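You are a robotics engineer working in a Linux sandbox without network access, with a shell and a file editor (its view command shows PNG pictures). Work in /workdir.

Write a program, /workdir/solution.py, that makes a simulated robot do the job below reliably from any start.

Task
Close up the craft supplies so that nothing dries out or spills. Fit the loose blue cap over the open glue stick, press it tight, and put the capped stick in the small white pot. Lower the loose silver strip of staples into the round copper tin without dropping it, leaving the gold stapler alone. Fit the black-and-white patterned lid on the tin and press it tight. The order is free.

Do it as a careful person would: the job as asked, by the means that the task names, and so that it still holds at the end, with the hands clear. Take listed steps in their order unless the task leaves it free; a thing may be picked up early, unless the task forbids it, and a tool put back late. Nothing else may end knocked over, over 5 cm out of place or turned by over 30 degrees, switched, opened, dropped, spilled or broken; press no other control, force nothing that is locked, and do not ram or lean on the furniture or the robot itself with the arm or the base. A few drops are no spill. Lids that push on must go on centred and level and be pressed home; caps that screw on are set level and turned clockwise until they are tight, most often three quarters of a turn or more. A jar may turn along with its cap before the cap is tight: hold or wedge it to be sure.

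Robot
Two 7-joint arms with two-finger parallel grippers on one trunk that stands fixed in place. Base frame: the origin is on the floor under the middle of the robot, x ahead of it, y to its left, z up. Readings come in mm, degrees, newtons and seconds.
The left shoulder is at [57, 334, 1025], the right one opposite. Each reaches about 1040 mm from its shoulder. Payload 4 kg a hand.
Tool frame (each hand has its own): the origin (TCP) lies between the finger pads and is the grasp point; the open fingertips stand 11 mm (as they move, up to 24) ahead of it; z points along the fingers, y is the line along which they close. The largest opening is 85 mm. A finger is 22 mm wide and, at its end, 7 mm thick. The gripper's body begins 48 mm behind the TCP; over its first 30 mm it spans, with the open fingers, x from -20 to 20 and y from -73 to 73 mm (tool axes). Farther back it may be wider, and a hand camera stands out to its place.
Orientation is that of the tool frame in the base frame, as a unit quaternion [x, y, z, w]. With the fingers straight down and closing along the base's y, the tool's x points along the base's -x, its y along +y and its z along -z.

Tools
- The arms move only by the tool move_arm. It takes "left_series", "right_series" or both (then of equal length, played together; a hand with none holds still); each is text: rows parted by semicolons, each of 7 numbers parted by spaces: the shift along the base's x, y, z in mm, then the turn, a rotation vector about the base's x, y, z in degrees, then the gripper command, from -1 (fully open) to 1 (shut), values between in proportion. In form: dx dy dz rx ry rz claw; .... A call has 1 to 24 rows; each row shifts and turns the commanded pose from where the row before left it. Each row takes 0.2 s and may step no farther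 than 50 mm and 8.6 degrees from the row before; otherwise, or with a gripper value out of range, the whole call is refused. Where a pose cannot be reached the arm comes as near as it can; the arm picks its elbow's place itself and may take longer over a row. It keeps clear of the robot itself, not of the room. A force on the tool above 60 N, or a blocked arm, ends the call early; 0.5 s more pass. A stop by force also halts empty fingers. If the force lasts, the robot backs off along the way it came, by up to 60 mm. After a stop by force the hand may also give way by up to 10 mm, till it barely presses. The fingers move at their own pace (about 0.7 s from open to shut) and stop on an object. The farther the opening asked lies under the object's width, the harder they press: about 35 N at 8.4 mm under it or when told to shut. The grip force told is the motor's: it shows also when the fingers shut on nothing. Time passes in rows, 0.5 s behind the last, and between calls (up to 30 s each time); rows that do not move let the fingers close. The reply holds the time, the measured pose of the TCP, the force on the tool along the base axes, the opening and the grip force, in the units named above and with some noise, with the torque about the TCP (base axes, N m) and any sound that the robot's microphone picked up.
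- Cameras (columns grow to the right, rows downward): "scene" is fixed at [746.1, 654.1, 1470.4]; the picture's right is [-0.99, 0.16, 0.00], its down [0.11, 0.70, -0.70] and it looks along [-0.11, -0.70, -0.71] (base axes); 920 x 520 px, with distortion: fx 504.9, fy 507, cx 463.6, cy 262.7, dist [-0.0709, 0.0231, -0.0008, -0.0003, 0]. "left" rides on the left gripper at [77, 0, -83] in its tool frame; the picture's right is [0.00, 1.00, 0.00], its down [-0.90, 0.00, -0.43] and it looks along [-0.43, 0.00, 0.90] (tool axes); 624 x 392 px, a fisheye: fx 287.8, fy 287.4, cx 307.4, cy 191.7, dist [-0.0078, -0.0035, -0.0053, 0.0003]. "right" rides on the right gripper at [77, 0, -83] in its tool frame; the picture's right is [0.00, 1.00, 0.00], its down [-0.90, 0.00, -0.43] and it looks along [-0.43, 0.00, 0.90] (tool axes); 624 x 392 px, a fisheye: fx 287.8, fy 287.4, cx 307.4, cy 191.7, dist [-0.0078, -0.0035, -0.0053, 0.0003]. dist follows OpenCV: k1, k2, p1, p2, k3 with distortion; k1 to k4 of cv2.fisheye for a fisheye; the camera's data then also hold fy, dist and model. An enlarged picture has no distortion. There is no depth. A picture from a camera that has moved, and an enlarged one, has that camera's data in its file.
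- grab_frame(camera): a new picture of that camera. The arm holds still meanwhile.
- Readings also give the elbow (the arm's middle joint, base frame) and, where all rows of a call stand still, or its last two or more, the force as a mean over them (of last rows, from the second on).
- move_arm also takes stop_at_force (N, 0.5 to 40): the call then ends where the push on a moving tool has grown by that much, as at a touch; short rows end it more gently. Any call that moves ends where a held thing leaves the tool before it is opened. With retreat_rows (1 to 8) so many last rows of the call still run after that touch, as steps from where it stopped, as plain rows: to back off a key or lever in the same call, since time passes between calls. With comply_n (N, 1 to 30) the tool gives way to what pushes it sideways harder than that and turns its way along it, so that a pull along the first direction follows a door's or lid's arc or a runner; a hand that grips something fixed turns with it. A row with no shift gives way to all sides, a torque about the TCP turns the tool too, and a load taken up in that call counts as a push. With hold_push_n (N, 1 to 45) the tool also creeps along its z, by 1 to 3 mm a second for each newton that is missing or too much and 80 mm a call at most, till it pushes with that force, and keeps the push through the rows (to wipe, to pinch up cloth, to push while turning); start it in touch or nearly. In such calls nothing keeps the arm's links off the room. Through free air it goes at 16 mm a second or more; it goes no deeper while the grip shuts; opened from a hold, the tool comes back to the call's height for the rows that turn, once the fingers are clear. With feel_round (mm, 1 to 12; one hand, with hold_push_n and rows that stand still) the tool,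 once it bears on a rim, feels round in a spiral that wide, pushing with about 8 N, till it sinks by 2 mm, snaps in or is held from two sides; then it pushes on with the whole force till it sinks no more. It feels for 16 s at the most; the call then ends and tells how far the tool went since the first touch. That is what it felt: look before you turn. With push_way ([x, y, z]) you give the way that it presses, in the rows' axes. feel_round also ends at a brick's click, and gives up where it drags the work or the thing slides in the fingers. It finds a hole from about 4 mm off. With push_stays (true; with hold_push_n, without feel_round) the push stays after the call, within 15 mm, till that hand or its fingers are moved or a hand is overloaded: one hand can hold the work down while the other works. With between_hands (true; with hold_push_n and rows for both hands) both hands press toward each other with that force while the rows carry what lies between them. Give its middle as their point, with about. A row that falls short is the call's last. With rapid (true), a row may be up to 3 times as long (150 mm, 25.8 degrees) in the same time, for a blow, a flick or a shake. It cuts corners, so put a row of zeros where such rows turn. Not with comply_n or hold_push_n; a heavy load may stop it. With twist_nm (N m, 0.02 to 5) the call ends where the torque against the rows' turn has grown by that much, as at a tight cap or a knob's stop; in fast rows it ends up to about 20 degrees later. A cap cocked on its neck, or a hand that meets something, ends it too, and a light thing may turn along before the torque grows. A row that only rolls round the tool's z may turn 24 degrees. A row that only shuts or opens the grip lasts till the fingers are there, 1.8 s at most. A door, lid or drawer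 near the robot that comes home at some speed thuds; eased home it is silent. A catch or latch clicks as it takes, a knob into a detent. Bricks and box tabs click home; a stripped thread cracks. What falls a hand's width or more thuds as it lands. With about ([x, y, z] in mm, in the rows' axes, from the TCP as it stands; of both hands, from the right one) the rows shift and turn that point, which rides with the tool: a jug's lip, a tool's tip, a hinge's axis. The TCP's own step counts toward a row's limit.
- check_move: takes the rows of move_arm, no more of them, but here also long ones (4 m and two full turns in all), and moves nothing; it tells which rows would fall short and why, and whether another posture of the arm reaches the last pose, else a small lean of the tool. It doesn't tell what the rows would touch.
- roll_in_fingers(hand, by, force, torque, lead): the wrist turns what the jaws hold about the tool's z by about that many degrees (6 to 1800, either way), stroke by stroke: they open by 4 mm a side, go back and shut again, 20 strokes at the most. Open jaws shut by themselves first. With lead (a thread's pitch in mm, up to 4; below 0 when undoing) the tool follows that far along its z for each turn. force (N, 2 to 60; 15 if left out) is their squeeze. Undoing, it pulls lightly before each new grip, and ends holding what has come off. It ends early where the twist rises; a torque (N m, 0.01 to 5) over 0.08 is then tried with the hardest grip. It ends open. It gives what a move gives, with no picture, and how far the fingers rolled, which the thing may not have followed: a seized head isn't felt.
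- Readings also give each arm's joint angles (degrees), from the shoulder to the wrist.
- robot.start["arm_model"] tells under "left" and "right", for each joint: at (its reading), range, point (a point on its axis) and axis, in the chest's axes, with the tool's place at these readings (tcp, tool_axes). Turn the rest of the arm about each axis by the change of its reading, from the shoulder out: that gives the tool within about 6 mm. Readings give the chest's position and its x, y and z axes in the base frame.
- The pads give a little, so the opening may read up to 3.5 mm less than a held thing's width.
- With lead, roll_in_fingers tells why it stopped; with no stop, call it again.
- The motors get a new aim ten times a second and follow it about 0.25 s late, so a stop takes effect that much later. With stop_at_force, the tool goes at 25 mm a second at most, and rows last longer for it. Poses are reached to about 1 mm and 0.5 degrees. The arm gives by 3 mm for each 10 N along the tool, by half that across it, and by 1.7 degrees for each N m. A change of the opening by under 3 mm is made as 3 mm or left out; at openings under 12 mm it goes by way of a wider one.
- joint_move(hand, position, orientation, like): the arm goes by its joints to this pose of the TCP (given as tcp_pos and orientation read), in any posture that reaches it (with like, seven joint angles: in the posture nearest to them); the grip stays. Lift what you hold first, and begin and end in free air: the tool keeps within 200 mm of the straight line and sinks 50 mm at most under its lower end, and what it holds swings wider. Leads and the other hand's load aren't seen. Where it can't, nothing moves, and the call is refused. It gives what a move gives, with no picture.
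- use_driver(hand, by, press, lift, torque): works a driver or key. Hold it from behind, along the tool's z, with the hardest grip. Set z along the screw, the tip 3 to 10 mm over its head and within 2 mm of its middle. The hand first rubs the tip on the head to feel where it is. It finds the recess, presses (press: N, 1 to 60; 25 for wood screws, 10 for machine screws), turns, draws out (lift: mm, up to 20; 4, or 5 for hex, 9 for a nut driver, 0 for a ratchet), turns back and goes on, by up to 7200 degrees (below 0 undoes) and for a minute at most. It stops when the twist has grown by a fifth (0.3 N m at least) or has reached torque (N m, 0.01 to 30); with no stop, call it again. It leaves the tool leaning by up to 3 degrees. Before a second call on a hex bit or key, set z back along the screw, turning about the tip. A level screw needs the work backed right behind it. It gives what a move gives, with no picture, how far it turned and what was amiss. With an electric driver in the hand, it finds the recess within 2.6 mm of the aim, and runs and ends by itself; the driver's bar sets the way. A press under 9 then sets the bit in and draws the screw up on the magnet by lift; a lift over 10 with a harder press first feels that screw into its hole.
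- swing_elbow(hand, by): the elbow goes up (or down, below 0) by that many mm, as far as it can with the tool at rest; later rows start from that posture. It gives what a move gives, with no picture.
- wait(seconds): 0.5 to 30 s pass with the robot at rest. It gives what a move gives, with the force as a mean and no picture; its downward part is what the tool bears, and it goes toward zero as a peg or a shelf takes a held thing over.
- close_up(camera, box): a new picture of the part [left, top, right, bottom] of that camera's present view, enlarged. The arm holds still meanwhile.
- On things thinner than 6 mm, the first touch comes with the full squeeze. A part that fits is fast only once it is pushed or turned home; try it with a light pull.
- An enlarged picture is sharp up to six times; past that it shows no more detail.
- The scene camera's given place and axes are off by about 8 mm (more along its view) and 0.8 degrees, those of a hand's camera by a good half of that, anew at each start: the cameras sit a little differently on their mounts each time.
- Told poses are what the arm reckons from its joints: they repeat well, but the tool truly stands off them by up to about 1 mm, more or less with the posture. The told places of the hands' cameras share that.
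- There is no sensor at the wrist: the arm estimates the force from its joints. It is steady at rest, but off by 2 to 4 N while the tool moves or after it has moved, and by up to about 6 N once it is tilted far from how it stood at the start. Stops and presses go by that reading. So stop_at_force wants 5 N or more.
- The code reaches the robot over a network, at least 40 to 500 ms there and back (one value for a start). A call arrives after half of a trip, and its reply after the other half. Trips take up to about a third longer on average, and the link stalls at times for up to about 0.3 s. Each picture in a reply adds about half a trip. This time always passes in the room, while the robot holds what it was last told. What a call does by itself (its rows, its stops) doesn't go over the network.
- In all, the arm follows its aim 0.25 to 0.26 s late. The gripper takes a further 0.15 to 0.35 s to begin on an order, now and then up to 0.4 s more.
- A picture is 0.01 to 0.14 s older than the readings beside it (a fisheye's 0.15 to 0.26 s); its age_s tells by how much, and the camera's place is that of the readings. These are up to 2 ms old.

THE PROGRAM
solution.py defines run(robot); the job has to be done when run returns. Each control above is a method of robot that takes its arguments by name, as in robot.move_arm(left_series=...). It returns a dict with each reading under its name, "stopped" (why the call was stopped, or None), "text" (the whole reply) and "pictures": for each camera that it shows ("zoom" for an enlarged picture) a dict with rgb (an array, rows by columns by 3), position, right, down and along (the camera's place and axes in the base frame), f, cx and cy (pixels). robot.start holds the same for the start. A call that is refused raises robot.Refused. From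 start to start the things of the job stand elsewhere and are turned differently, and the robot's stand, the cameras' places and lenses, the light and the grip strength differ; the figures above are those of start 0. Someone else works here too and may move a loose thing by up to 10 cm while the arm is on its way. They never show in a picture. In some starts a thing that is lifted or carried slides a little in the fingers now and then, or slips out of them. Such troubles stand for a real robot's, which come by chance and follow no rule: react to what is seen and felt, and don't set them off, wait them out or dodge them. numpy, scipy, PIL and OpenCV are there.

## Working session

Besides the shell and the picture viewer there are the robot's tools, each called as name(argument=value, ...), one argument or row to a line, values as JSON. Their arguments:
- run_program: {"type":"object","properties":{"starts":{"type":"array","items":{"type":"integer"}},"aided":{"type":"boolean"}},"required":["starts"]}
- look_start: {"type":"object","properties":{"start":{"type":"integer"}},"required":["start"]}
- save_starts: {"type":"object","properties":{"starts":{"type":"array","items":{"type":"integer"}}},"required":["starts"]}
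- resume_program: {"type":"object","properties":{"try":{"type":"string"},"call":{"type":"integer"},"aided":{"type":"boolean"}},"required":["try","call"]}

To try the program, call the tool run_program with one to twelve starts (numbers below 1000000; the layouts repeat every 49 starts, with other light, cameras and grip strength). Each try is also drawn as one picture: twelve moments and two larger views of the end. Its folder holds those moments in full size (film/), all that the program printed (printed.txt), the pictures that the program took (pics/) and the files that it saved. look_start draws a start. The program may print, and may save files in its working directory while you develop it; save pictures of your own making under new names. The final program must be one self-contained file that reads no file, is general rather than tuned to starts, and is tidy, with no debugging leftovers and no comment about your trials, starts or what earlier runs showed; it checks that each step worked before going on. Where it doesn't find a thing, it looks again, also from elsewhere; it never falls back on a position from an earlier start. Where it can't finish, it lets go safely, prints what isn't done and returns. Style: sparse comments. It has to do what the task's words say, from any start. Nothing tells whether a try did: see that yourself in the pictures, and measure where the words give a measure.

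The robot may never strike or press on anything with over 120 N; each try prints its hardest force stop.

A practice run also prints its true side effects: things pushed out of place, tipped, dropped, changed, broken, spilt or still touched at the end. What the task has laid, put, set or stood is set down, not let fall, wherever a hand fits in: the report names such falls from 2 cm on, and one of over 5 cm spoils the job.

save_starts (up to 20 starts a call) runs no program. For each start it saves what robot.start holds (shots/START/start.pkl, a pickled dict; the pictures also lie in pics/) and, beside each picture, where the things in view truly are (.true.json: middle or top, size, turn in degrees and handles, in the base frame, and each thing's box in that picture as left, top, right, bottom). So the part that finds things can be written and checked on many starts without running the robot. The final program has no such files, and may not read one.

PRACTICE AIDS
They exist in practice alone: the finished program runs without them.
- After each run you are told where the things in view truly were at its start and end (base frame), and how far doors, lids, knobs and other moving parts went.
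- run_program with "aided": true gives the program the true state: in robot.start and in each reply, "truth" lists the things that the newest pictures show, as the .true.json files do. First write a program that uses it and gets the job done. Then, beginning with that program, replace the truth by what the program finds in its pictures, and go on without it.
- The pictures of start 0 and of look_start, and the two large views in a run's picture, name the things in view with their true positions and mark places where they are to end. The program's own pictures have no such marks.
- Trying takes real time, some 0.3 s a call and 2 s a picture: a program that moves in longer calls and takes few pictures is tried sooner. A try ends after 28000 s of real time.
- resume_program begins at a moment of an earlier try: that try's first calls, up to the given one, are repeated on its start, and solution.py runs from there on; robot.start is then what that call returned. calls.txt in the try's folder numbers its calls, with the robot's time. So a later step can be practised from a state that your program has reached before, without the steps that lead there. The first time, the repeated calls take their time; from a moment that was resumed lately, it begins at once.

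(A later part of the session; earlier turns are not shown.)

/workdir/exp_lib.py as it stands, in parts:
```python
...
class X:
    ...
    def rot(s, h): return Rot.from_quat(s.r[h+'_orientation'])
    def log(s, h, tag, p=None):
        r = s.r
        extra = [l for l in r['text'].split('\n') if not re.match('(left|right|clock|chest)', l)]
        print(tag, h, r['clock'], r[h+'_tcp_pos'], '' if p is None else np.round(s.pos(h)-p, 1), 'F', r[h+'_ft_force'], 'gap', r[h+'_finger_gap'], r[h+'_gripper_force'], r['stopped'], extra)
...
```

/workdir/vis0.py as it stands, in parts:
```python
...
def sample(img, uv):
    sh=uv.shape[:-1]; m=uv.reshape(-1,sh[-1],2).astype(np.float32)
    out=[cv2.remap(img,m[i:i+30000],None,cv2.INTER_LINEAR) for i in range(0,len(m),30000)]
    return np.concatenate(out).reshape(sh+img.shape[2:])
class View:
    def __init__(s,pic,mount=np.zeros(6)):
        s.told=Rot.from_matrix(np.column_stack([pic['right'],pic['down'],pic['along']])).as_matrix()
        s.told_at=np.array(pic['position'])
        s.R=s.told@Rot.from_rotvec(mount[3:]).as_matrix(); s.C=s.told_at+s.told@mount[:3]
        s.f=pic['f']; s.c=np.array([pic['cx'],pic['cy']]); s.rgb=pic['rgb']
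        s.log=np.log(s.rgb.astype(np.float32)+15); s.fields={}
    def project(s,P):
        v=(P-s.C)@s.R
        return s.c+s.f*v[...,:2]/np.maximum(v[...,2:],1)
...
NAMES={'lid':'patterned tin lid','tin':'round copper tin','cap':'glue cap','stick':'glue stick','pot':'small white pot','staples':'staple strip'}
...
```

run_program(
  starts=[3],
  aided=true,
)

```text
start 3: the program ran to its end; ended at 25 s after 16 calls; force stops 0; side effects: none; picture: runs/009_start3/film.png
truly, at the start (base frame, mm): glue stick middle [656.0, -253.0, 790.0], turned -6.0 degrees; white cup top [713.0, 56.0, 754.0], turned -6.0 degrees; staple strip middle [588.0, 182.0, 753.0], turned -39.0 degrees; copper tin top [791.0, 284.0, 751.0], turned 0.0 degrees; round copper tin middle [791.0, 284.0, 758.0], turned 0.0 degrees; glue cap middle [730.0, -140.0, 764.0], turned -90.0 degrees; small white pot middle [713.0, 56.0, 785.0], turned -6.0 degrees; patterned tin lid middle [691.0, 190.0, 754.0], turned -90.0 degrees
truly, at the end (base frame, mm): glue stick middle [656.0, -253.0, 790.0], turned -6.0 degrees; white cup top [713.0, 56.0, 754.0], turned -6.0 degrees; staple strip middle [588.0, 182.0, 753.0], turned -39.0 degrees; copper tin top [791.0, 284.0, 751.0], turned 0.0 degrees; round copper tin middle [791.0, 284.0, 758.0], turned 0.0 degrees; patterned tin lid middle [691.0, 190.0, 754.0], turned -90.0 degrees; curl of backing paper middle [916.0, 212.0, 753.0], its own corners [[945.0, 222.0, 750.0], [897.0, 185.0, 750.0], [897.0, 185.0, 756.0], [945.0, 222.0, 756.0]], 77% lying open; small white pot middle [713.0, 56.0, 785.0], turned -6.0 degrees; bead page marker middle [942.0, 129.0, 755.0], turned to 0.4 degrees (shut -100.0, open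 100.0); bead page marker middle [943.0, 113.0, 755.0], turned to 0.4 degrees (shut -100.0, open 100.0); torn length of washi tape middle [1024.0, 157.0, 767.0], its own corners [[1031.0, 187.0, 755.0], [1048.0, 165.0, 755.0], [1048.0, 165.0, 778.0], [1031.0, 187.0, 778.0]], 19% lying open; vintage label tape roll middle [1026.0, 158.0, 767.0], turned -88.0 degrees; pen cap middle [849.0, 490.0, 756.0], turned -88.0 degrees; squared page middle [1055.0, 179.0, 754.0], turned to 180.0 degrees (shut 0.0, open 180.0); journal front cover middle [1055.0, 180.0, 752.0], turned to 180.0 degrees (shut 0.0, open 180.0); checked page middle [1058.0, 82.0, 757.0], turned to -0.0 degrees (shut 0.0, open 180.0)
truly, parts that move: bead page marker turns from -100 (shut) to 100 (open) degrees: 0.4 at the start, 0.4 to 0.4 on the way, 0.4 at the end; bead page marker turns from -100 (shut) to 100 (open) degrees: 0.4 at the start, 0.4 to 0.4 on the way, 0.4 at the end; squared page turns from 0 (shut) to 180 (open) degrees: 180 at the start, 180 to 180 on the way, 180 at the end; journal front cover turns from 0 (shut) to 180 (open) degrees: 180 at the start, 180 to 180 on the way, 180 at the end; checked page turns from 0 (shut) to 180 (open) degrees: -0 at the start, -0 to -0 on the way, -0 at the end
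```

```bash
cd /workdir; python3 - <<'E'
from vis0 import *
import glob
d=pickle.load(open(sorted(glob.glob('runs/*/data.pkl'))[-1],'rb'))
ims=[]
for i,e in enumerate(d):
    v=View(e['pic']); R=Rot.from_quat(e['q'])
    a=np.arange(-110,110,.5); z=np.arange(-230,50,.5)
    A,Z=np.meshgrid(a,z)
    L=np.stack([A*0,A,Z],-1) if i<3 else np.stack([A,A*0,Z],-1)
    im=sample(v.rgb,v.project(e['tcp']+R.apply(L.reshape(-1,3)).reshape(L.shape)))[...,::-1]
    im=(255*(im/255.)**0.5).astype(np.uint8).copy()
    for k in range(-100,101,20):
        cv2.line(im,((k+110)*2,0),((k+110)*2,559),(0,255,0) if k==0 else (0,140,140),1); cv2.putText(im,str(k),((k+110)*2-12,552),0,.35,(0,0,255))
    for k in range(-220,50,20):
        cv2.line(im,(0,(k+230)*2),(440,(k+230)*2),(0,255,0) if k==0 else (0,140,140),1); cv2.putText(im,str(k),(0,(k+230)*2),0,.35,(0,0,255))
    ims.append(im)
cv2.imwrite('tmp/m.png',np.hstack(ims))
E
```

```text
(no output)
```

View /workdir/tmp/m.png

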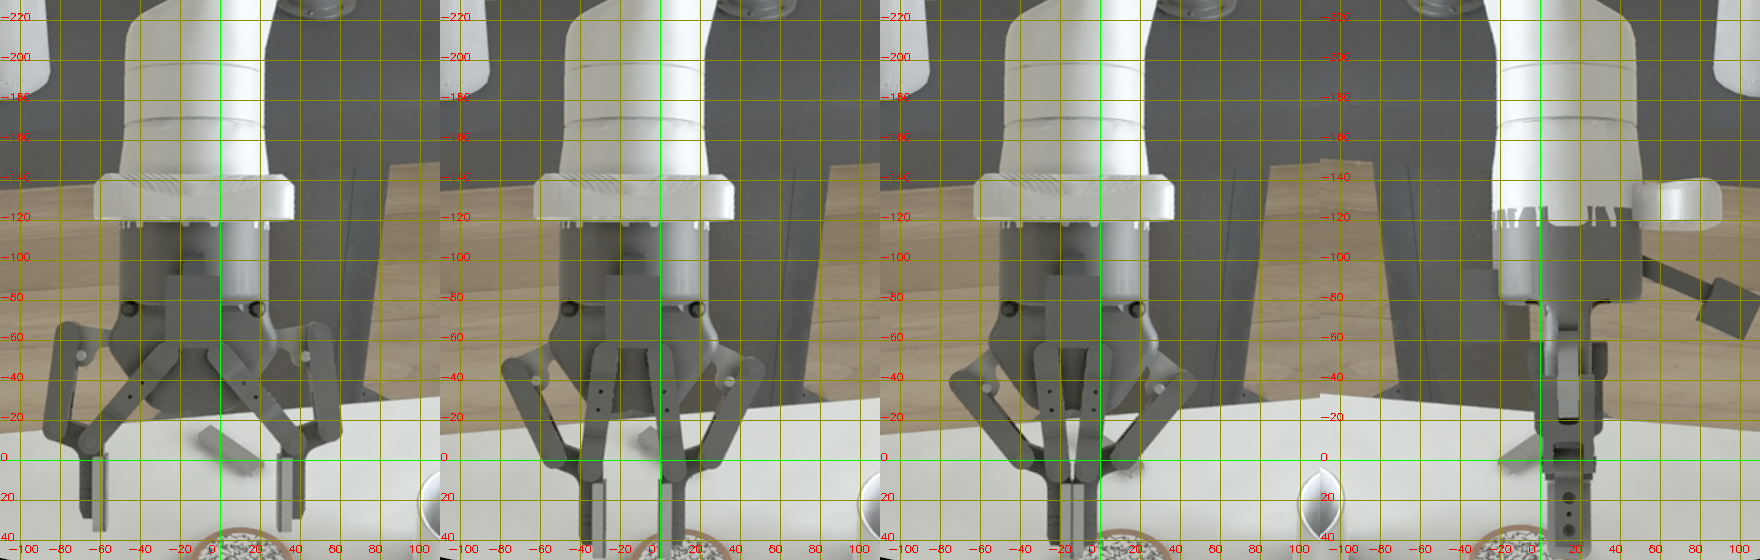

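```bash
mkdir -p /workdir/src; cd /workdir; cat > src/a_vision.py <<'E'
"""Cap the glue stick and stand it in the pot; put the staples in the tin and close it."""
import itertools
from collections import namedtuple

import cv2
import numpy as np
from scipy.optimize import least_squares
from scipy.spatial.transform import Rotation as Rot

X, Y, UP = np.eye(3)
DESK = 750.0
HANDS = ('left', 'right')


def unit(v):
    return v / np.linalg.norm(v, axis=-1, keepdims=True)


def turn(axis, degrees):
    return Rot.from_rotvec(np.radians(degrees) * np.asarray(axis, float))


def heading(v):
    return np.degrees(np.arctan2(v[1], v[0]))


def apart(a, b):
    return float(np.hypot(a[0] - b[0], a[1] - b[1]))


class Pose(namedtuple('Pose', 'p rot')):
    def apply(self, points):
        return self.p + self.rot.apply(points)

    def __mul__(self, other):
        return Pose(self.apply(other.p), self.rot * other.rot)

    def inv(self):
        return Pose(-self.rot.inv().apply(self.p), self.rot.inv())

    def shifted(self, by):
        return Pose(self.p + by, self.rot)

    def turned(self, rot, about):
        return Pose(about + rot.apply(self.p - about), rot * self.rot)


def standing(xy, lift=0.0, yaw=0.0):
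    return Pose(np.array([xy[0], xy[1], DESK + lift]), turn(UP, yaw))


# ---------------------------------------------------------------- shapes

def circle(radius, z, n=60):
    a = (np.arange(n) + 0.5) * 2 * np.pi / n
    out = np.column_stack([np.cos(a), np.sin(a), np.zeros(n)])
    return radius * out + z * UP, np.cross(UP, out)


def line(a, b, n):
    a, b = np.array(a, float), np.array(b, float)
    return a + np.outer((np.arange(n) + 0.5) / n, b - a), np.tile(unit(b - a), (n, 1))


class Shape:
    """Edges and coloured patches of a thing, in a frame at the middle of its foot."""

    def seen(self, points, eye):
        rays = np.geomspace(0.8, 90, 24)[:, None] * unit(eye - points)[:, None]
        return ~self.inside(points[:, None] + rays).any(1)

    def edges(self, eye):
        curves = self.curves(eye)
        points, along = (np.concatenate(part) for part in zip(*curves))
        which = np.repeat(np.arange(len(curves)), [len(c[0]) for c in curves])
        seen = self.seen(points, eye)
        return points[seen], along[seen], which[seen]


class Round(Shape):
    yaws = (0,)

    def __init__(self, outline, rings, paint):
        self.radii, self.heights = np.array(outline, float).T
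        self.radius, self.height = self.radii.max(), self.heights[-1]
        self.rings = [circle(*ring) for ring in rings]
        self.rim = self.rings[0]
        self.paint = {colour: np.concatenate([circle(*ring, 24)[0] for ring in zones])
                      for colour, zones in paint.items()}
        self.posts = np.array([[0, 0, self.radius]])

    def inside(self, q):
        limit = np.interp(q[..., 2], self.heights, self.radii, left=0, right=0)
        return np.hypot(q[..., 0], q[..., 1]) < limit - 0.25

    def curves(self, eye):
        return self.rings


class Bar(Shape):
    yaws = range(0, 180, 9)

    def __init__(self, length, width, height):
        a, b = length / 2, width / 2
        self.half, self.radius, self.height = np.array([a, b]), np.hypot(a, b), height
        top = [line([-a, s, height], [a, s, height], 30) for s in (-b, b)]
        top += [line([s, -b, height], [s, b, height], 15) for s in (-a, a)]
        self.lines = top + [line([-a, s, 0], [a, s, 0], 10) for s in (-b, b)]
        self.rim = tuple(np.concatenate(part) for part in zip(*top))
        self.paint = {'grey': line([4 - a, 0, height], [a - 4, 0, height], 20)[0]}
        self.posts = np.array([[x, 0, b + 1] for x in np.linspace(b - a, a - b, 7)])

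    def inside(self, q):
        return (np.abs(q[..., :2]) < self.half - 0.25).all(-1) & (q[..., 2] < self.height)

    def curves(self, eye):
        return self.lines


STICK_BODY = [(13, 0), (13, 12), (12.6, 12.1), (12.6, 65)]
SHAPES = {
    'lid': Round([(34, 0), (34, 7), (32.1, 9)], [(34, 7), (32.1, 9), (27.8, 9), (34, 0)],
                 {'copper': [(30.5, 9)], 'pattern': [(8, 9), (14, 9), (19, 9), (24, 9)]}),
    'tin': Round([(31.8, 0), (31.8, 16)], [(31.8, 16), (31.15, 16), (31.8, 0)],
                 {'copper': [(16, 16), (22, 16), (28, 16)]}),
    'cap': Round([(12.9, 0), (12.9, 27), (11.85, 28)], [(12.85, 27), (11.85, 28), (12.9, 0)],
                 {'blue': [(4, 28), (9, 28)]}),
    'stick': Round(STICK_BODY + [(10.85, 65.1), (10.85, 73), (9.5, 73.1), (9.5, 79.5), (8.5, 81)],
                   [(9.5, 79.5), (10.85, 73), (12.6, 65), (12.65, 60), (12.65, 12.3), (13, 0)],
                   {'grey': [(3, 81), (7, 81)], 'blue': [(13, 6), (13, 10), (12.7, 62.5)]}),
    'capped': Round(STICK_BODY + [(12.9, 65.1), (12.9, 92), (11.85, 93)],
                    [(12.85, 92), (11.85, 93), (12.65, 60), (12.65, 12.3)],
                    {'blue': [(4, 93), (9, 93)]}),
    'pot': Round([(25, 0), (34, 40), (35.3, 70)], [(35, 70), (33, 70)],
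                 {'grey': [(20, 70), (28, 70)]}),
    'staples': Bar(50, 12, 6),
}


# ---------------------------------------------------------------- pictures

Sight = namedtuple('Sight', 'pose score')


def sample(image, uv):
    maps = uv.reshape(-1, uv.shape[-2], 2).astype(np.float32)
    parts = [cv2.remap(image, maps[i:i + 30000], None, cv2.INTER_LINEAR)
             for i in range(0, len(maps), 30000)]
    return np.concatenate(parts).reshape(uv.shape[:-1] + image.shape[2:])


class View:
    """An enlarged (pinhole) picture, seen from the told camera pose corrected by `mount`."""

    def __init__(self, picture, mount):
        axes = np.column_stack([picture[k] for k in ('right', 'down', 'along')])
        self.told = Pose(np.array(picture['position']), Rot.from_matrix(axes))
        self.camera = self.told * mount
        self.f, self.centre = picture['f'], np.array([picture['cx'], picture['cy']])
        self.log = np.log(picture['rgb'].astype(np.float32) + 15)
        self.fields = {}
        warmth = (self.log[::8, ::8, 0] - self.log[::8, ::8, 2]).ravel()
        self.cast = np.median(np.append(warmth[np.abs(warmth) < 0.4], 0))

    def project(self, points):
        v = (points - self.camera.p) @ self.camera.rot.as_matrix()
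        return self.centre + self.f * v[..., :2] / np.maximum(v[..., 2:], 1)

    def ray(self, uv):
        return self.camera.rot.apply(np.append((np.array(uv) - self.centre) / self.f, 1))

    def holds(self, points):
        uv = self.project(points)
        return ((uv > 1) & (uv < np.array(self.log.shape[1::-1]) - 2)).all(-1)

    def field(self, blur):
        """Edge direction (as a doubled angle) times the log of edge contrast over noise."""
        if blur not in self.fields:
            smooth = cv2.GaussianBlur(self.log, (0, 0), blur)
            gx, gy = (cv2.Sobel(smooth, cv2.CV_32F, a, 1 - a) * (blur / 3.2) for a in (1, 0))
            xx, yy, xy = (gx * gx).mean(2), (gy * gy).mean(2), (gx * gy).mean(2)
            energy = xx + yy + 1e-9
            floor = 0.03 ** 2 + 3 * np.percentile(energy[::4, ::4], 35)
            self.fields[blur] = np.dstack([xx - yy, 2 * xy]) * (np.log1p(energy / floor) / energy)[..., None]
        return self.fields[blur]

    def across(self, points, along):
        t = unit(self.project(points + 0.1 * along) - self.project(points))
        return np.column_stack([t[:, 1] ** 2 - t[:, 0] ** 2, -2 * t[:, 0] * t[:, 1]]).astype(np.float32)

    def response(self, points, along, blur):
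        return (sample(self.field(blur), self.project(points)) * self.across(points, along)).sum(1)

    def edges(self, shape, pose):
        points, along, which = shape.edges(pose.inv().apply(self.camera.p))
        return pose.apply(points), pose.rot.apply(along), which

    def fit(self, shape, pose, slides, turns=()):
        """Coarse-to-fine search for the pose; slides and turns are (axis, largest amount)."""
        pixel = np.linalg.norm(pose.p + shape.height * UP - self.camera.p) / self.f
        axes = [(a, 0 * a) for a, _ in slides] + [(0 * a, a) for a, _ in turns]
        spans = np.array([s for _, s in (*slides, *turns)], float)
        limits = spans.copy()
        gone = 0 * spans
        coarse = float(np.clip(round(1 / pixel), 2, 6))
        for blur, step in ((coarse, 1.3 * coarse), (coarse / 2, 0.5 * coarse), (1.2, 0.7), (1.2, 0.25)):
            points, along, _ = self.edges(shape, pose)
            pivot = points.mean(0)
            uv = self.project(points)
            moves = np.array([self.project(points + d + np.cross(np.radians(w), points - pivot)) - uv
                              for d, w in axes])
            steps = np.minimum(step / np.sqrt((moves ** 2).sum(2).mean(1)), spans / 2)
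            counts = np.ceil(spans / steps).astype(int)
            grid = np.array(list(itertools.product(*[range(-n, n + 1) for n in counts]))) * steps
            grid = grid[(np.abs(gone + grid) <= limits + steps).all(1)]
            weights = self.across(points, along)
            scores = np.concatenate([
                (sample(self.field(blur), uv + np.tensordot(part, moves, 1)) * weights).sum((1, 2))
                for part in np.array_split(grid, len(grid) // 3000 + 1)])
            best = grid[scores.argmax()]
            d, w = np.tensordot(best, np.array(axes), 1)
            pose = pose.turned(Rot.from_rotvec(np.radians(w)), pivot).shifted(d)
            gone, spans = gone + best, 1.2 * steps
        return Sight(pose, self.judge(shape, pose))

    def judge(self, shape, pose):
        """0 to 1: the share of the shape's edges that show, lowered where colours are wrong."""
        points, along, which = self.edges(shape, pose)
        if self.holds(points).mean() < 0.7:
            return 0.0
        shown = np.clip(self.response(points, along, 1.2), 0, 1)
        score = shown.mean()
        if isinstance(shape, Bar):
            a, b = shape.half
            beyond = [[line([e * (a + 3), s, shape.height], [e * (a + 14), s, shape.height], 8)
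                       for s in (-b, b)] for e in (-1, 1)]
            runs_on = max(min(np.clip(self.response(pose.apply(p), pose.rot.apply(t), 1.2), 0, 1).mean()
                              for p, t in end) for end in beyond)
            score *= 1 - runs_on
        eye = pose.inv().apply(self.camera.p)
        for colour, patch in shape.paint.items():
            patch = patch[shape.seen(patch, eye)]
            if len(patch):
                score *= self.share(colour, sample(self.log, self.project(pose.apply(patch))))
        return float(score)

    def share(self, colour, pixels):
        warmth = pixels[:, 0] - pixels[:, 2] - self.cast
        if colour == 'blue':
            return min(1, 0.3 + 2 * np.mean(warmth < -0.25)) * (np.mean(warmth < -0.1) > 0.3)
        if colour == 'copper':
            return min(1, 1.4 * np.mean((warmth > 0.25) & (pixels[:, 0] - pixels[:, 1] > 0.45 * warmth)))
        grey = min(1, 1.2 * np.mean(np.abs(warmth) < 0.25))
        return grey * min(1, pixels[:, 1].std() / 0.15) if colour == 'pattern' else grey

    def scan(self, shape, keep=12):
        """Places anywhere in the picture where the shape may stand on the desk, best first."""
        h, w = self.log.shape[:2]
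        drop = self.camera.p[2] - DESK - shape.rim[0][0, 2]
        rays = np.array([self.ray(uv) for uv in ((0, 0), (w, 0), (0, h), (w, h))])
        corners = self.camera.p[:2] + drop * rays[:, :2] / np.maximum(-rays[:, 2:], 0.7)
        cell = drop / self.f
        xs, ys = (np.arange(lo, hi, cell) for lo, hi in zip(corners.min(0), corners.max(0)))
        grid = np.stack(np.meshgrid(xs, ys, self.camera.p[2] - drop, indexing='ij'), -1)[:, :, 0]
        flat = sample(self.field(1.2), self.project(grid))
        n = int(shape.radius / cell) + 2
        maps = []
        for yaw in shape.yaws:
            points, along = (turn(UP, yaw).apply(part) * [1, 1, 0] for part in shape.rim)
            kernel = np.zeros((2 * n + 1, 2 * n + 1, 2), np.float32)
            cells = tuple(np.round(points[:, :2] / cell).astype(int).T + n)
            np.add.at(kernel, cells, self.across(grid.mean((0, 1)) + points, along))
            maps.append(sum(cv2.filter2D(flat[..., c], -1, kernel[..., c]) for c in (0, 1)))
        best, which = np.max(maps, 0), np.argmax(maps, 0)
        peaks = np.argwhere(best == cv2.dilate(best, np.ones((n, n), np.uint8)))
        peaks = peaks[np.argsort(-best[tuple(peaks.T)])[:keep]]
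        turns = [(UP, 6)] if len(shape.yaws) > 1 else []
        sights = [self.fit(shape, standing(grid[i, j], 0, shape.yaws[which[i, j]]),
                           [(X, 3), (Y, 3), (unit(grid[i, j] - self.camera.p), 9)], turns) for i, j in peaks]
        return sorted(sights, key=lambda s: -s.score)
E
cat > t3.py <<'E'
import sys,pickle,time,glob; sys.path.insert(0,'src')
from a_vision import *
from vis0 import NAMES
np.set_printoptions(precision=1,suppress=True,linewidth=200)
I=Pose(np.zeros(3),Rot.identity())
for s in (0,3,7,14,29,48):
    d=pickle.load(open(f'runs/008_start{s}/data.pkl','rb'))
    sv=[e for e in d if e['tag']=='survey']; T={}
    for e in sv:
        for t in e['truth']: T[t['name']]=t.get('centre',t.get('top'))
    T.setdefault('small white pot',T.get('white cup'))
    vs=[View(e['pic'],I) for e in sv]; t0=time.time(); out=[]
    for n in NAMES:
        c=[x for v in vs for x in v.scan(SHAPES[n])]
        good=sorted([round(x.score,2) for x in c if apart(x.pose.p,T[NAMES[n]])<15],reverse=True)
        bad=max([(round(x.score,2),tuple(x.pose.p[:2].astype(int).tolist())) for x in c if apart(x.pose.p,T[NAMES[n]])>=15])
        out.append(f'{n} {good[:3]} bad {bad}')
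    print(s,'%.1fs'%(time.time()-t0),' | '.join(out))
E
python3 t3.py
```

```text
0 4.9s lid [1.0, 0.98, 0.97] bad (0.15, (1073, -127)) | tin [1.0, 0.96, 0.78] bad (0.46, (705, 265)) | cap [0.98, 0.98, 0.56] bad (0.84, (1036, -198)) | stick [] bad (0.0, (1009, -166)) | pot [0.97, 0.97] bad (0.91, (937, -206)) | staples [0.81] bad (0.74, (1069, 175))
3 4.7s lid [0.99, 0.96, 0.86] bad (0.14, (1031, 165)) | tin [1.0, 0.98, 0.0] bad (0.54, (1028, 162)) | cap [1.0, 0.96] bad (0.81, (951, -131)) | stick [0.26] bad (0.35, (964, 579)) | pot [1.0, 0.99] bad (0.87, (854, -161)) | staples [] bad (0.76, (1024, 559))
7 4.8s lid [1.0, 0.97, 0.96] bad (0.07, (1052, -277)) | tin [1.0, 1.0, 0.73] bad (0.47, (615, -26)) | cap [1.0, 0.99, 0.66] bad (0.82, (952, -245)) | stick [0.89] bad (0.67, (971, -247)) | pot [1.0, 0.0] bad (0.9, (857, -247)) | staples [0.92] bad (0.62, (1033, 221))
14 4.5s lid [1.0, 0.93, 0.74] bad (0.16, (1039, -44)) | tin [1.0, 1.0, 0.96] bad (0.37, (655, 13)) | cap [1.0, 0.98, 0.64] bad (0.83, (995, -246)) | stick [0.76] bad (0.45, (993, 451)) | pot [0.99, 0.98] bad (0.92, (895, -250)) | staples [0.92, 0.92] bad (0.91, (574, -517))
29 4.4s lid [1.0, 0.98] bad (0.74, (703, 14)) | tin [1.0, 1.0, 0.0] bad (0.47, (706, 42)) | cap [0.96, 0.95] bad (0.83, (1038, -203)) | stick [] bad (0.26, (1007, -202)) | pot [0.99, 0.97] bad (0.92, (931, -205)) | staples [0.92, 0.9] bad (0.82, (442, 157))
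48 4.6s lid [1.0, 0.98, 0.97] bad (0.09, (1081, -35)) | tin [1.0, 1.0, 0.98] bad (0.41, (701, 3)) | cap [0.98, 0.97] bad (0.85, (1041, -245)) | stick [0.36] bad (0.2, (1001, -239)) | pot [0.98, 0.96] bad (0.93, (927, -244)) | staples [0.92, 0.86] bad (0.79, (1071, -75))
```

```bash
cd /workdir && ls -la && ls src runs && cat src/a_vision.py
```

```text
total 68
drwxr-xr-x  8 agent agent 4096 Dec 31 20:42 .
drwxr-xr-x 22 root  root  4096 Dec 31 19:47 ..
-rw-r--r--  1 agent agent 3259 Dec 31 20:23 exp_lib.py
-rw-r--r--  1 agent agent  863 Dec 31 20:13 mont.py
drwxr-xr-x  2 agent agent 4096 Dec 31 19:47 pics
drwxr-xr-x 13 agent agent 4096 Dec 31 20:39 runs
drwxr-xr-x 51 agent agent 4096 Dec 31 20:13 shots
-rw-r--r--  1 agent agent 1377 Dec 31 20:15 show_truth.py
-rw-r--r--  1 agent agent 4438 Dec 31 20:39 solution.py
drwxr-xr-x  2 agent agent 4096 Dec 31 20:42 src
drwxr-xr-x  3 agent agent 4096 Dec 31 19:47 start0
-rw-r--r--  1 agent agent  497 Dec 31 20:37 t1.py
-rw-r--r--  1 agent agent 2939 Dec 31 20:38 t2.py
-rw-r--r--  1 agent agent  936 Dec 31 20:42 t3.py
drwxr-xr-x  2 agent agent 4096 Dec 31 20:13 tmp
-rw-r--r--  1 agent agent 3760 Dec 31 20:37 vis0.py
runs:
004_start1
005_start1
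006_start1
007_start1
008_start0
008_start14
008_start29
008_start3
008_start48
008_start7
009_start3

src:
a_vision.py
"""Cap the glue stick and stand it in the pot; put the staples in the tin and close it."""
import itertools
from collections import namedtuple

import cv2
import numpy as np
from scipy.optimize import least_squares
from scipy.spatial.transform import Rotation as Rot

X, Y, UP = np.eye(3)
DESK = 750.0
HANDS = ('left', 'right')


def unit(v):
    return v / np.linalg.norm(v, axis=-1, keepdims=True)


def turn(axis, degrees):
    return Rot.from_rotvec(np.radians(degrees) * np.asarray(axis, float))


def heading(v):
    return np.degrees(np.arctan2(v[1], v[0]))


def apart(a, b):
    return float(np.hypot(a[0] - b[0], a[1] - b[1]))


class Pose(namedtuple('Pose', 'p rot')):
    def apply(self, points):
        return self.p + self.rot.apply(points)

    def __mul__(self, other):
        return Pose(self.apply(other.p), self.rot * other.rot)

    def inv(self):
        return Pose(-self.rot.inv().apply(self.p), self.rot.inv())

    def shifted(self, by):
        return Pose(self.p + by, self.rot)

    def turned(self, rot, about):
        return Pose(about + rot.apply(self.p - about), rot * self.rot)


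def standing(xy, lift=0.0, yaw=0.0):
    return Pose(np.array([xy[0], xy[1], DESK + lift]), turn(UP, yaw))


# ---------------------------------------------------------------- shapes

def circle(radius, z, n=60):
    a = (np.arange(n) + 0.5) * 2 * np.pi / n
    out = np.column_stack([np.cos(a), np.sin(a), np.zeros(n)])
    return radius * out + z * UP, np.cross(UP, out)


def line(a, b, n):
    a, b = np.array(a, float), np.array(b, float)
    return a + np.outer((np.arange(n) + 0.5) / n, b - a), np.tile(unit(b - a), (n, 1))


class Shape:
    """Edges and coloured patches of a thing, in a frame at the middle of its foot."""

    def seen(self, points, eye):
        rays = np.geomspace(0.8, 90, 24)[:, None] * unit(eye - points)[:, None]
        return ~self.inside(points[:, None] + rays).any(1)

    def edges(self, eye):
        curves = self.curves(eye)
        points, along = (np.concatenate(part) for part in zip(*curves))
        which = np.repeat(np.arange(len(curves)), [len(c[0]) for c in curves])
        seen = self.seen(points, eye)
        return points[seen], along[seen], which[seen]


class Round(Shape):
    yaws = (0,)

    def __init__(self, outline, rings, paint):
        self.radii, self.heights = np.array(outline, float).T
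        self.radius, self.height = self.radii.max(), self.heights[-1]
        self.rings = [circle(*ring) for ring in rings]
        self.rim = self.rings[0]
        self.paint = {colour: np.concatenate([circle(*ring, 24)[0] for ring in zones])
                      for colour, zones in paint.items()}
        self.posts = np.array([[0, 0, self.radius]])

    def inside(self, q):
        limit = np.interp(q[..., 2], self.heights, self.radii, left=0, right=0)
        return np.hypot(q[..., 0], q[..., 1]) < limit - 0.25

    def curves(self, eye):
        return self.rings


class Bar(Shape):
    yaws = range(0, 180, 9)

    def __init__(self, length, width, height):
        a, b = length / 2, width / 2
        self.half, self.radius, self.height = np.array([a, b]), np.hypot(a, b), height
        top = [line([-a, s, height], [a, s, height], 30) for s in (-b, b)]
        top += [line([s, -b, height], [s, b, height], 15) for s in (-a, a)]
        self.lines = top + [line([-a, s, 0], [a, s, 0], 10) for s in (-b, b)]
        self.rim = tuple(np.concatenate(part) for part in zip(*top))
        self.paint = {'grey': line([4 - a, 0, height], [a - 4, 0, height], 20)[0]}
        self.posts = np.array([[x, 0, b + 1] for x in np.linspace(b - a, a - b, 7)])

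    def inside(self, q):
        return (np.abs(q[..., :2]) < self.half - 0.25).all(-1) & (q[..., 2] < self.height)

    def curves(self, eye):
        return self.lines


STICK_BODY = [(13, 0), (13, 12), (12.6, 12.1), (12.6, 65)]
SHAPES = {
    'lid': Round([(34, 0), (34, 7), (32.1, 9)], [(34, 7), (32.1, 9), (27.8, 9), (34, 0)],
                 {'copper': [(30.5, 9)], 'pattern': [(8, 9), (14, 9), (19, 9), (24, 9)]}),
    'tin': Round([(31.8, 0), (31.8, 16)], [(31.8, 16), (31.15, 16), (31.8, 0)],
                 {'copper': [(16, 16), (22, 16), (28, 16)]}),
    'cap': Round([(12.9, 0), (12.9, 27), (11.85, 28)], [(12.85, 27), (11.85, 28), (12.9, 0)],
                 {'blue': [(4, 28), (9, 28)]}),
    'stick': Round(STICK_BODY + [(10.85, 65.1), (10.85, 73), (9.5, 73.1), (9.5, 79.5), (8.5, 81)],
                   [(9.5, 79.5), (10.85, 73), (12.6, 65), (12.65, 60), (12.65, 12.3), (13, 0)],
                   {'grey': [(3, 81), (7, 81)], 'blue': [(13, 6), (13, 10), (12.7, 62.5)]}),
    'capped': Round(STICK_BODY + [(12.9, 65.1), (12.9, 92), (11.85, 93)],
                    [(12.85, 92), (11.85, 93), (12.65, 60), (12.65, 12.3)],
                    {'blue': [(4, 93), (9, 93)]}),
    'pot': Round([(25, 0), (34, 40), (35.3, 70)], [(35, 70), (33, 70)],
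                 {'grey': [(20, 70), (28, 70)]}),
    'staples': Bar(50, 12, 6),
}


# ---------------------------------------------------------------- pictures

Sight = namedtuple('Sight', 'pose score')


def sample(image, uv):
    maps = uv.reshape(-1, uv.shape[-2], 2).astype(np.float32)
    parts = [cv2.remap(image, maps[i:i + 30000], None, cv2.INTER_LINEAR)
             for i in range(0, len(maps), 30000)]
    return np.concatenate(parts).reshape(uv.shape[:-1] + image.shape[2:])


class View:
    """An enlarged (pinhole) picture, seen from the told camera pose corrected by `mount`."""

    def __init__(self, picture, mount):
        axes = np.column_stack([picture[k] for k in ('right', 'down', 'along')])
        self.told = Pose(np.array(picture['position']), Rot.from_matrix(axes))
        self.camera = self.told * mount
        self.f, self.centre = picture['f'], np.array([picture['cx'], picture['cy']])
        self.log = np.log(picture['rgb'].astype(np.float32) + 15)
        self.fields = {}
        warmth = (self.log[::8, ::8, 0] - self.log[::8, ::8, 2]).ravel()
        self.cast = np.median(np.append(warmth[np.abs(warmth) < 0.4], 0))

    def project(self, points):
        v = (points - self.camera.p) @ self.camera.rot.as_matrix()
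        return self.centre + self.f * v[..., :2] / np.maximum(v[..., 2:], 1)

    def ray(self, uv):
        return self.camera.rot.apply(np.append((np.array(uv) - self.centre) / self.f, 1))

    def holds(self, points):
        uv = self.project(points)
        return ((uv > 1) & (uv < np.array(self.log.shape[1::-1]) - 2)).all(-1)

    def field(self, blur):
        """Edge direction (as a doubled angle) times the log of edge contrast over noise."""
        if blur not in self.fields:
            smooth = cv2.GaussianBlur(self.log, (0, 0), blur)
            gx, gy = (cv2.Sobel(smooth, cv2.CV_32F, a, 1 - a) * (blur / 3.2) for a in (1, 0))
            xx, yy, xy = (gx * gx).mean(2), (gy * gy).mean(2), (gx * gy).mean(2)
            energy = xx + yy + 1e-9
            floor = 0.03 ** 2 + 3 * np.percentile(energy[::4, ::4], 35)
            self.fields[blur] = np.dstack([xx - yy, 2 * xy]) * (np.log1p(energy / floor) / energy)[..., None]
        return self.fields[blur]

    def across(self, points, along):
        t = unit(self.project(points + 0.1 * along) - self.project(points))
        return np.column_stack([t[:, 1] ** 2 - t[:, 0] ** 2, -2 * t[:, 0] * t[:, 1]]).astype(np.float32)

    def response(self, points, along, blur):
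        return (sample(self.field(blur), self.project(points)) * self.across(points, along)).sum(1)

    def edges(self, shape, pose):
        points, along, which = shape.edges(pose.inv().apply(self.camera.p))
        return pose.apply(points), pose.rot.apply(along), which

    def fit(self, shape, pose, slides, turns=()):
        """Coarse-to-fine search for the pose; slides and turns are (axis, largest amount)."""
        pixel = np.linalg.norm(pose.p + shape.height * UP - self.camera.p) / self.f
        axes = [(a, 0 * a) for a, _ in slides] + [(0 * a, a) for a, _ in turns]
        spans = np.array([s for _, s in (*slides, *turns)], float)
        limits = spans.copy()
        gone = 0 * spans
        coarse = float(np.clip(round(1 / pixel), 2, 6))
        for blur, step in ((coarse, 1.3 * coarse), (coarse / 2, 0.5 * coarse), (1.2, 0.7), (1.2, 0.25)):
            points, along, _ = self.edges(shape, pose)
            pivot = points.mean(0)
            uv = self.project(points)
            moves = np.array([self.project(points + d + np.cross(np.radians(w), points - pivot)) - uv
                              for d, w in axes])
            steps = np.minimum(step / np.sqrt((moves ** 2).sum(2).mean(1)), spans / 2)
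            counts = np.ceil(spans / steps).astype(int)
            grid = np.array(list(itertools.product(*[range(-n, n + 1) for n in counts]))) * steps
            grid = grid[(np.abs(gone + grid) <= limits + steps).all(1)]
            weights = self.across(points, along)
            scores = np.concatenate([
                (sample(self.field(blur), uv + np.tensordot(part, moves, 1)) * weights).sum((1, 2))
                for part in np.array_split(grid, len(grid) // 3000 + 1)])
            best = grid[scores.argmax()]
            d, w = np.tensordot(best, np.array(axes), 1)
            pose = pose.turned(Rot.from_rotvec(np.radians(w)), pivot).shifted(d)
            gone, spans = gone + best, 1.2 * steps
        return Sight(pose, self.judge(shape, pose))

    def judge(self, shape, pose):
        """0 to 1: the share of the shape's edges that show, lowered where colours are wrong."""
        points, along, which = self.edges(shape, pose)
        if self.holds(points).mean() < 0.7:
            return 0.0
        shown = np.clip(self.response(points, along, 1.2), 0, 1)
        score = shown.mean()
        if isinstance(shape, Bar):
            a, b = shape.half
            beyond = [[line([e * (a + 3), s, shape.height], [e * (a + 14), s, shape.height], 8)
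                       for s in (-b, b)] for e in (-1, 1)]
            runs_on = max(min(np.clip(self.response(pose.apply(p), pose.rot.apply(t), 1.2), 0, 1).mean()
                              for p, t in end) for end in beyond)
            score *= 1 - runs_on
        eye = pose.inv().apply(self.camera.p)
        for colour, patch in shape.paint.items():
            patch = patch[shape.seen(patch, eye)]
            if len(patch):
                score *= self.share(colour, sample(self.log, self.project(pose.apply(patch))))
        return float(score)

    def share(self, colour, pixels):
        warmth = pixels[:, 0] - pixels[:, 2] - self.cast
        if colour == 'blue':
            return min(1, 0.3 + 2 * np.mean(warmth < -0.25)) * (np.mean(warmth < -0.1) > 0.3)
        if colour == 'copper':
            return min(1, 1.4 * np.mean((warmth > 0.25) & (pixels[:, 0] - pixels[:, 1] > 0.45 * warmth)))
        grey = min(1, 1.2 * np.mean(np.abs(warmth) < 0.25))
        return grey * min(1, pixels[:, 1].std() / 0.15) if colour == 'pattern' else grey

    def scan(self, shape, keep=12):
        """Places anywhere in the picture where the shape may stand on the desk, best first."""
        h, w = self.log.shape[:2]
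        drop = self.camera.p[2] - DESK - shape.rim[0][0, 2]
        rays = np.array([self.ray(uv) for uv in ((0, 0), (w, 0), (0, h), (w, h))])
        corners = self.camera.p[:2] + drop * rays[:, :2] / np.maximum(-rays[:, 2:], 0.7)
        cell = drop / self.f
        xs, ys = (np.arange(lo, hi, cell) for lo, hi in zip(corners.min(0), corners.max(0)))
        grid = np.stack(np.meshgrid(xs, ys, self.camera.p[2] - drop, indexing='ij'), -1)[:, :, 0]
        flat = sample(self.field(1.2), self.project(grid))
        n = int(shape.radius / cell) + 2
        maps = []
        for yaw in shape.yaws:
            points, along = (turn(UP, yaw).apply(part) * [1, 1, 0] for part in shape.rim)
            kernel = np.zeros((2 * n + 1, 2 * n + 1, 2), np.float32)
            cells = tuple(np.round(points[:, :2] / cell).astype(int).T + n)
            np.add.at(kernel, cells, self.across(grid.mean((0, 1)) + points, along))
            maps.append(sum(cv2.filter2D(flat[..., c], -1, kernel[..., c]) for c in (0, 1)))
        best, which = np.max(maps, 0), np.argmax(maps, 0)
        peaks = np.argwhere(best == cv2.dilate(best, np.ones((n, n), np.uint8)))
        peaks = peaks[np.argsort(-best[tuple(peaks.T)])[:keep]]
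        turns = [(UP, 6)] if len(shape.yaws) > 1 else []
        sights = [self.fit(shape, standing(grid[i, j], 0, shape.yaws[which[i, j]]),
                           [(X, 3), (Y, 3), (unit(grid[i, j] - self.camera.p), 9)], turns) for i, j in peaks]
        return sorted(sights, key=lambda s: -s.score)
```

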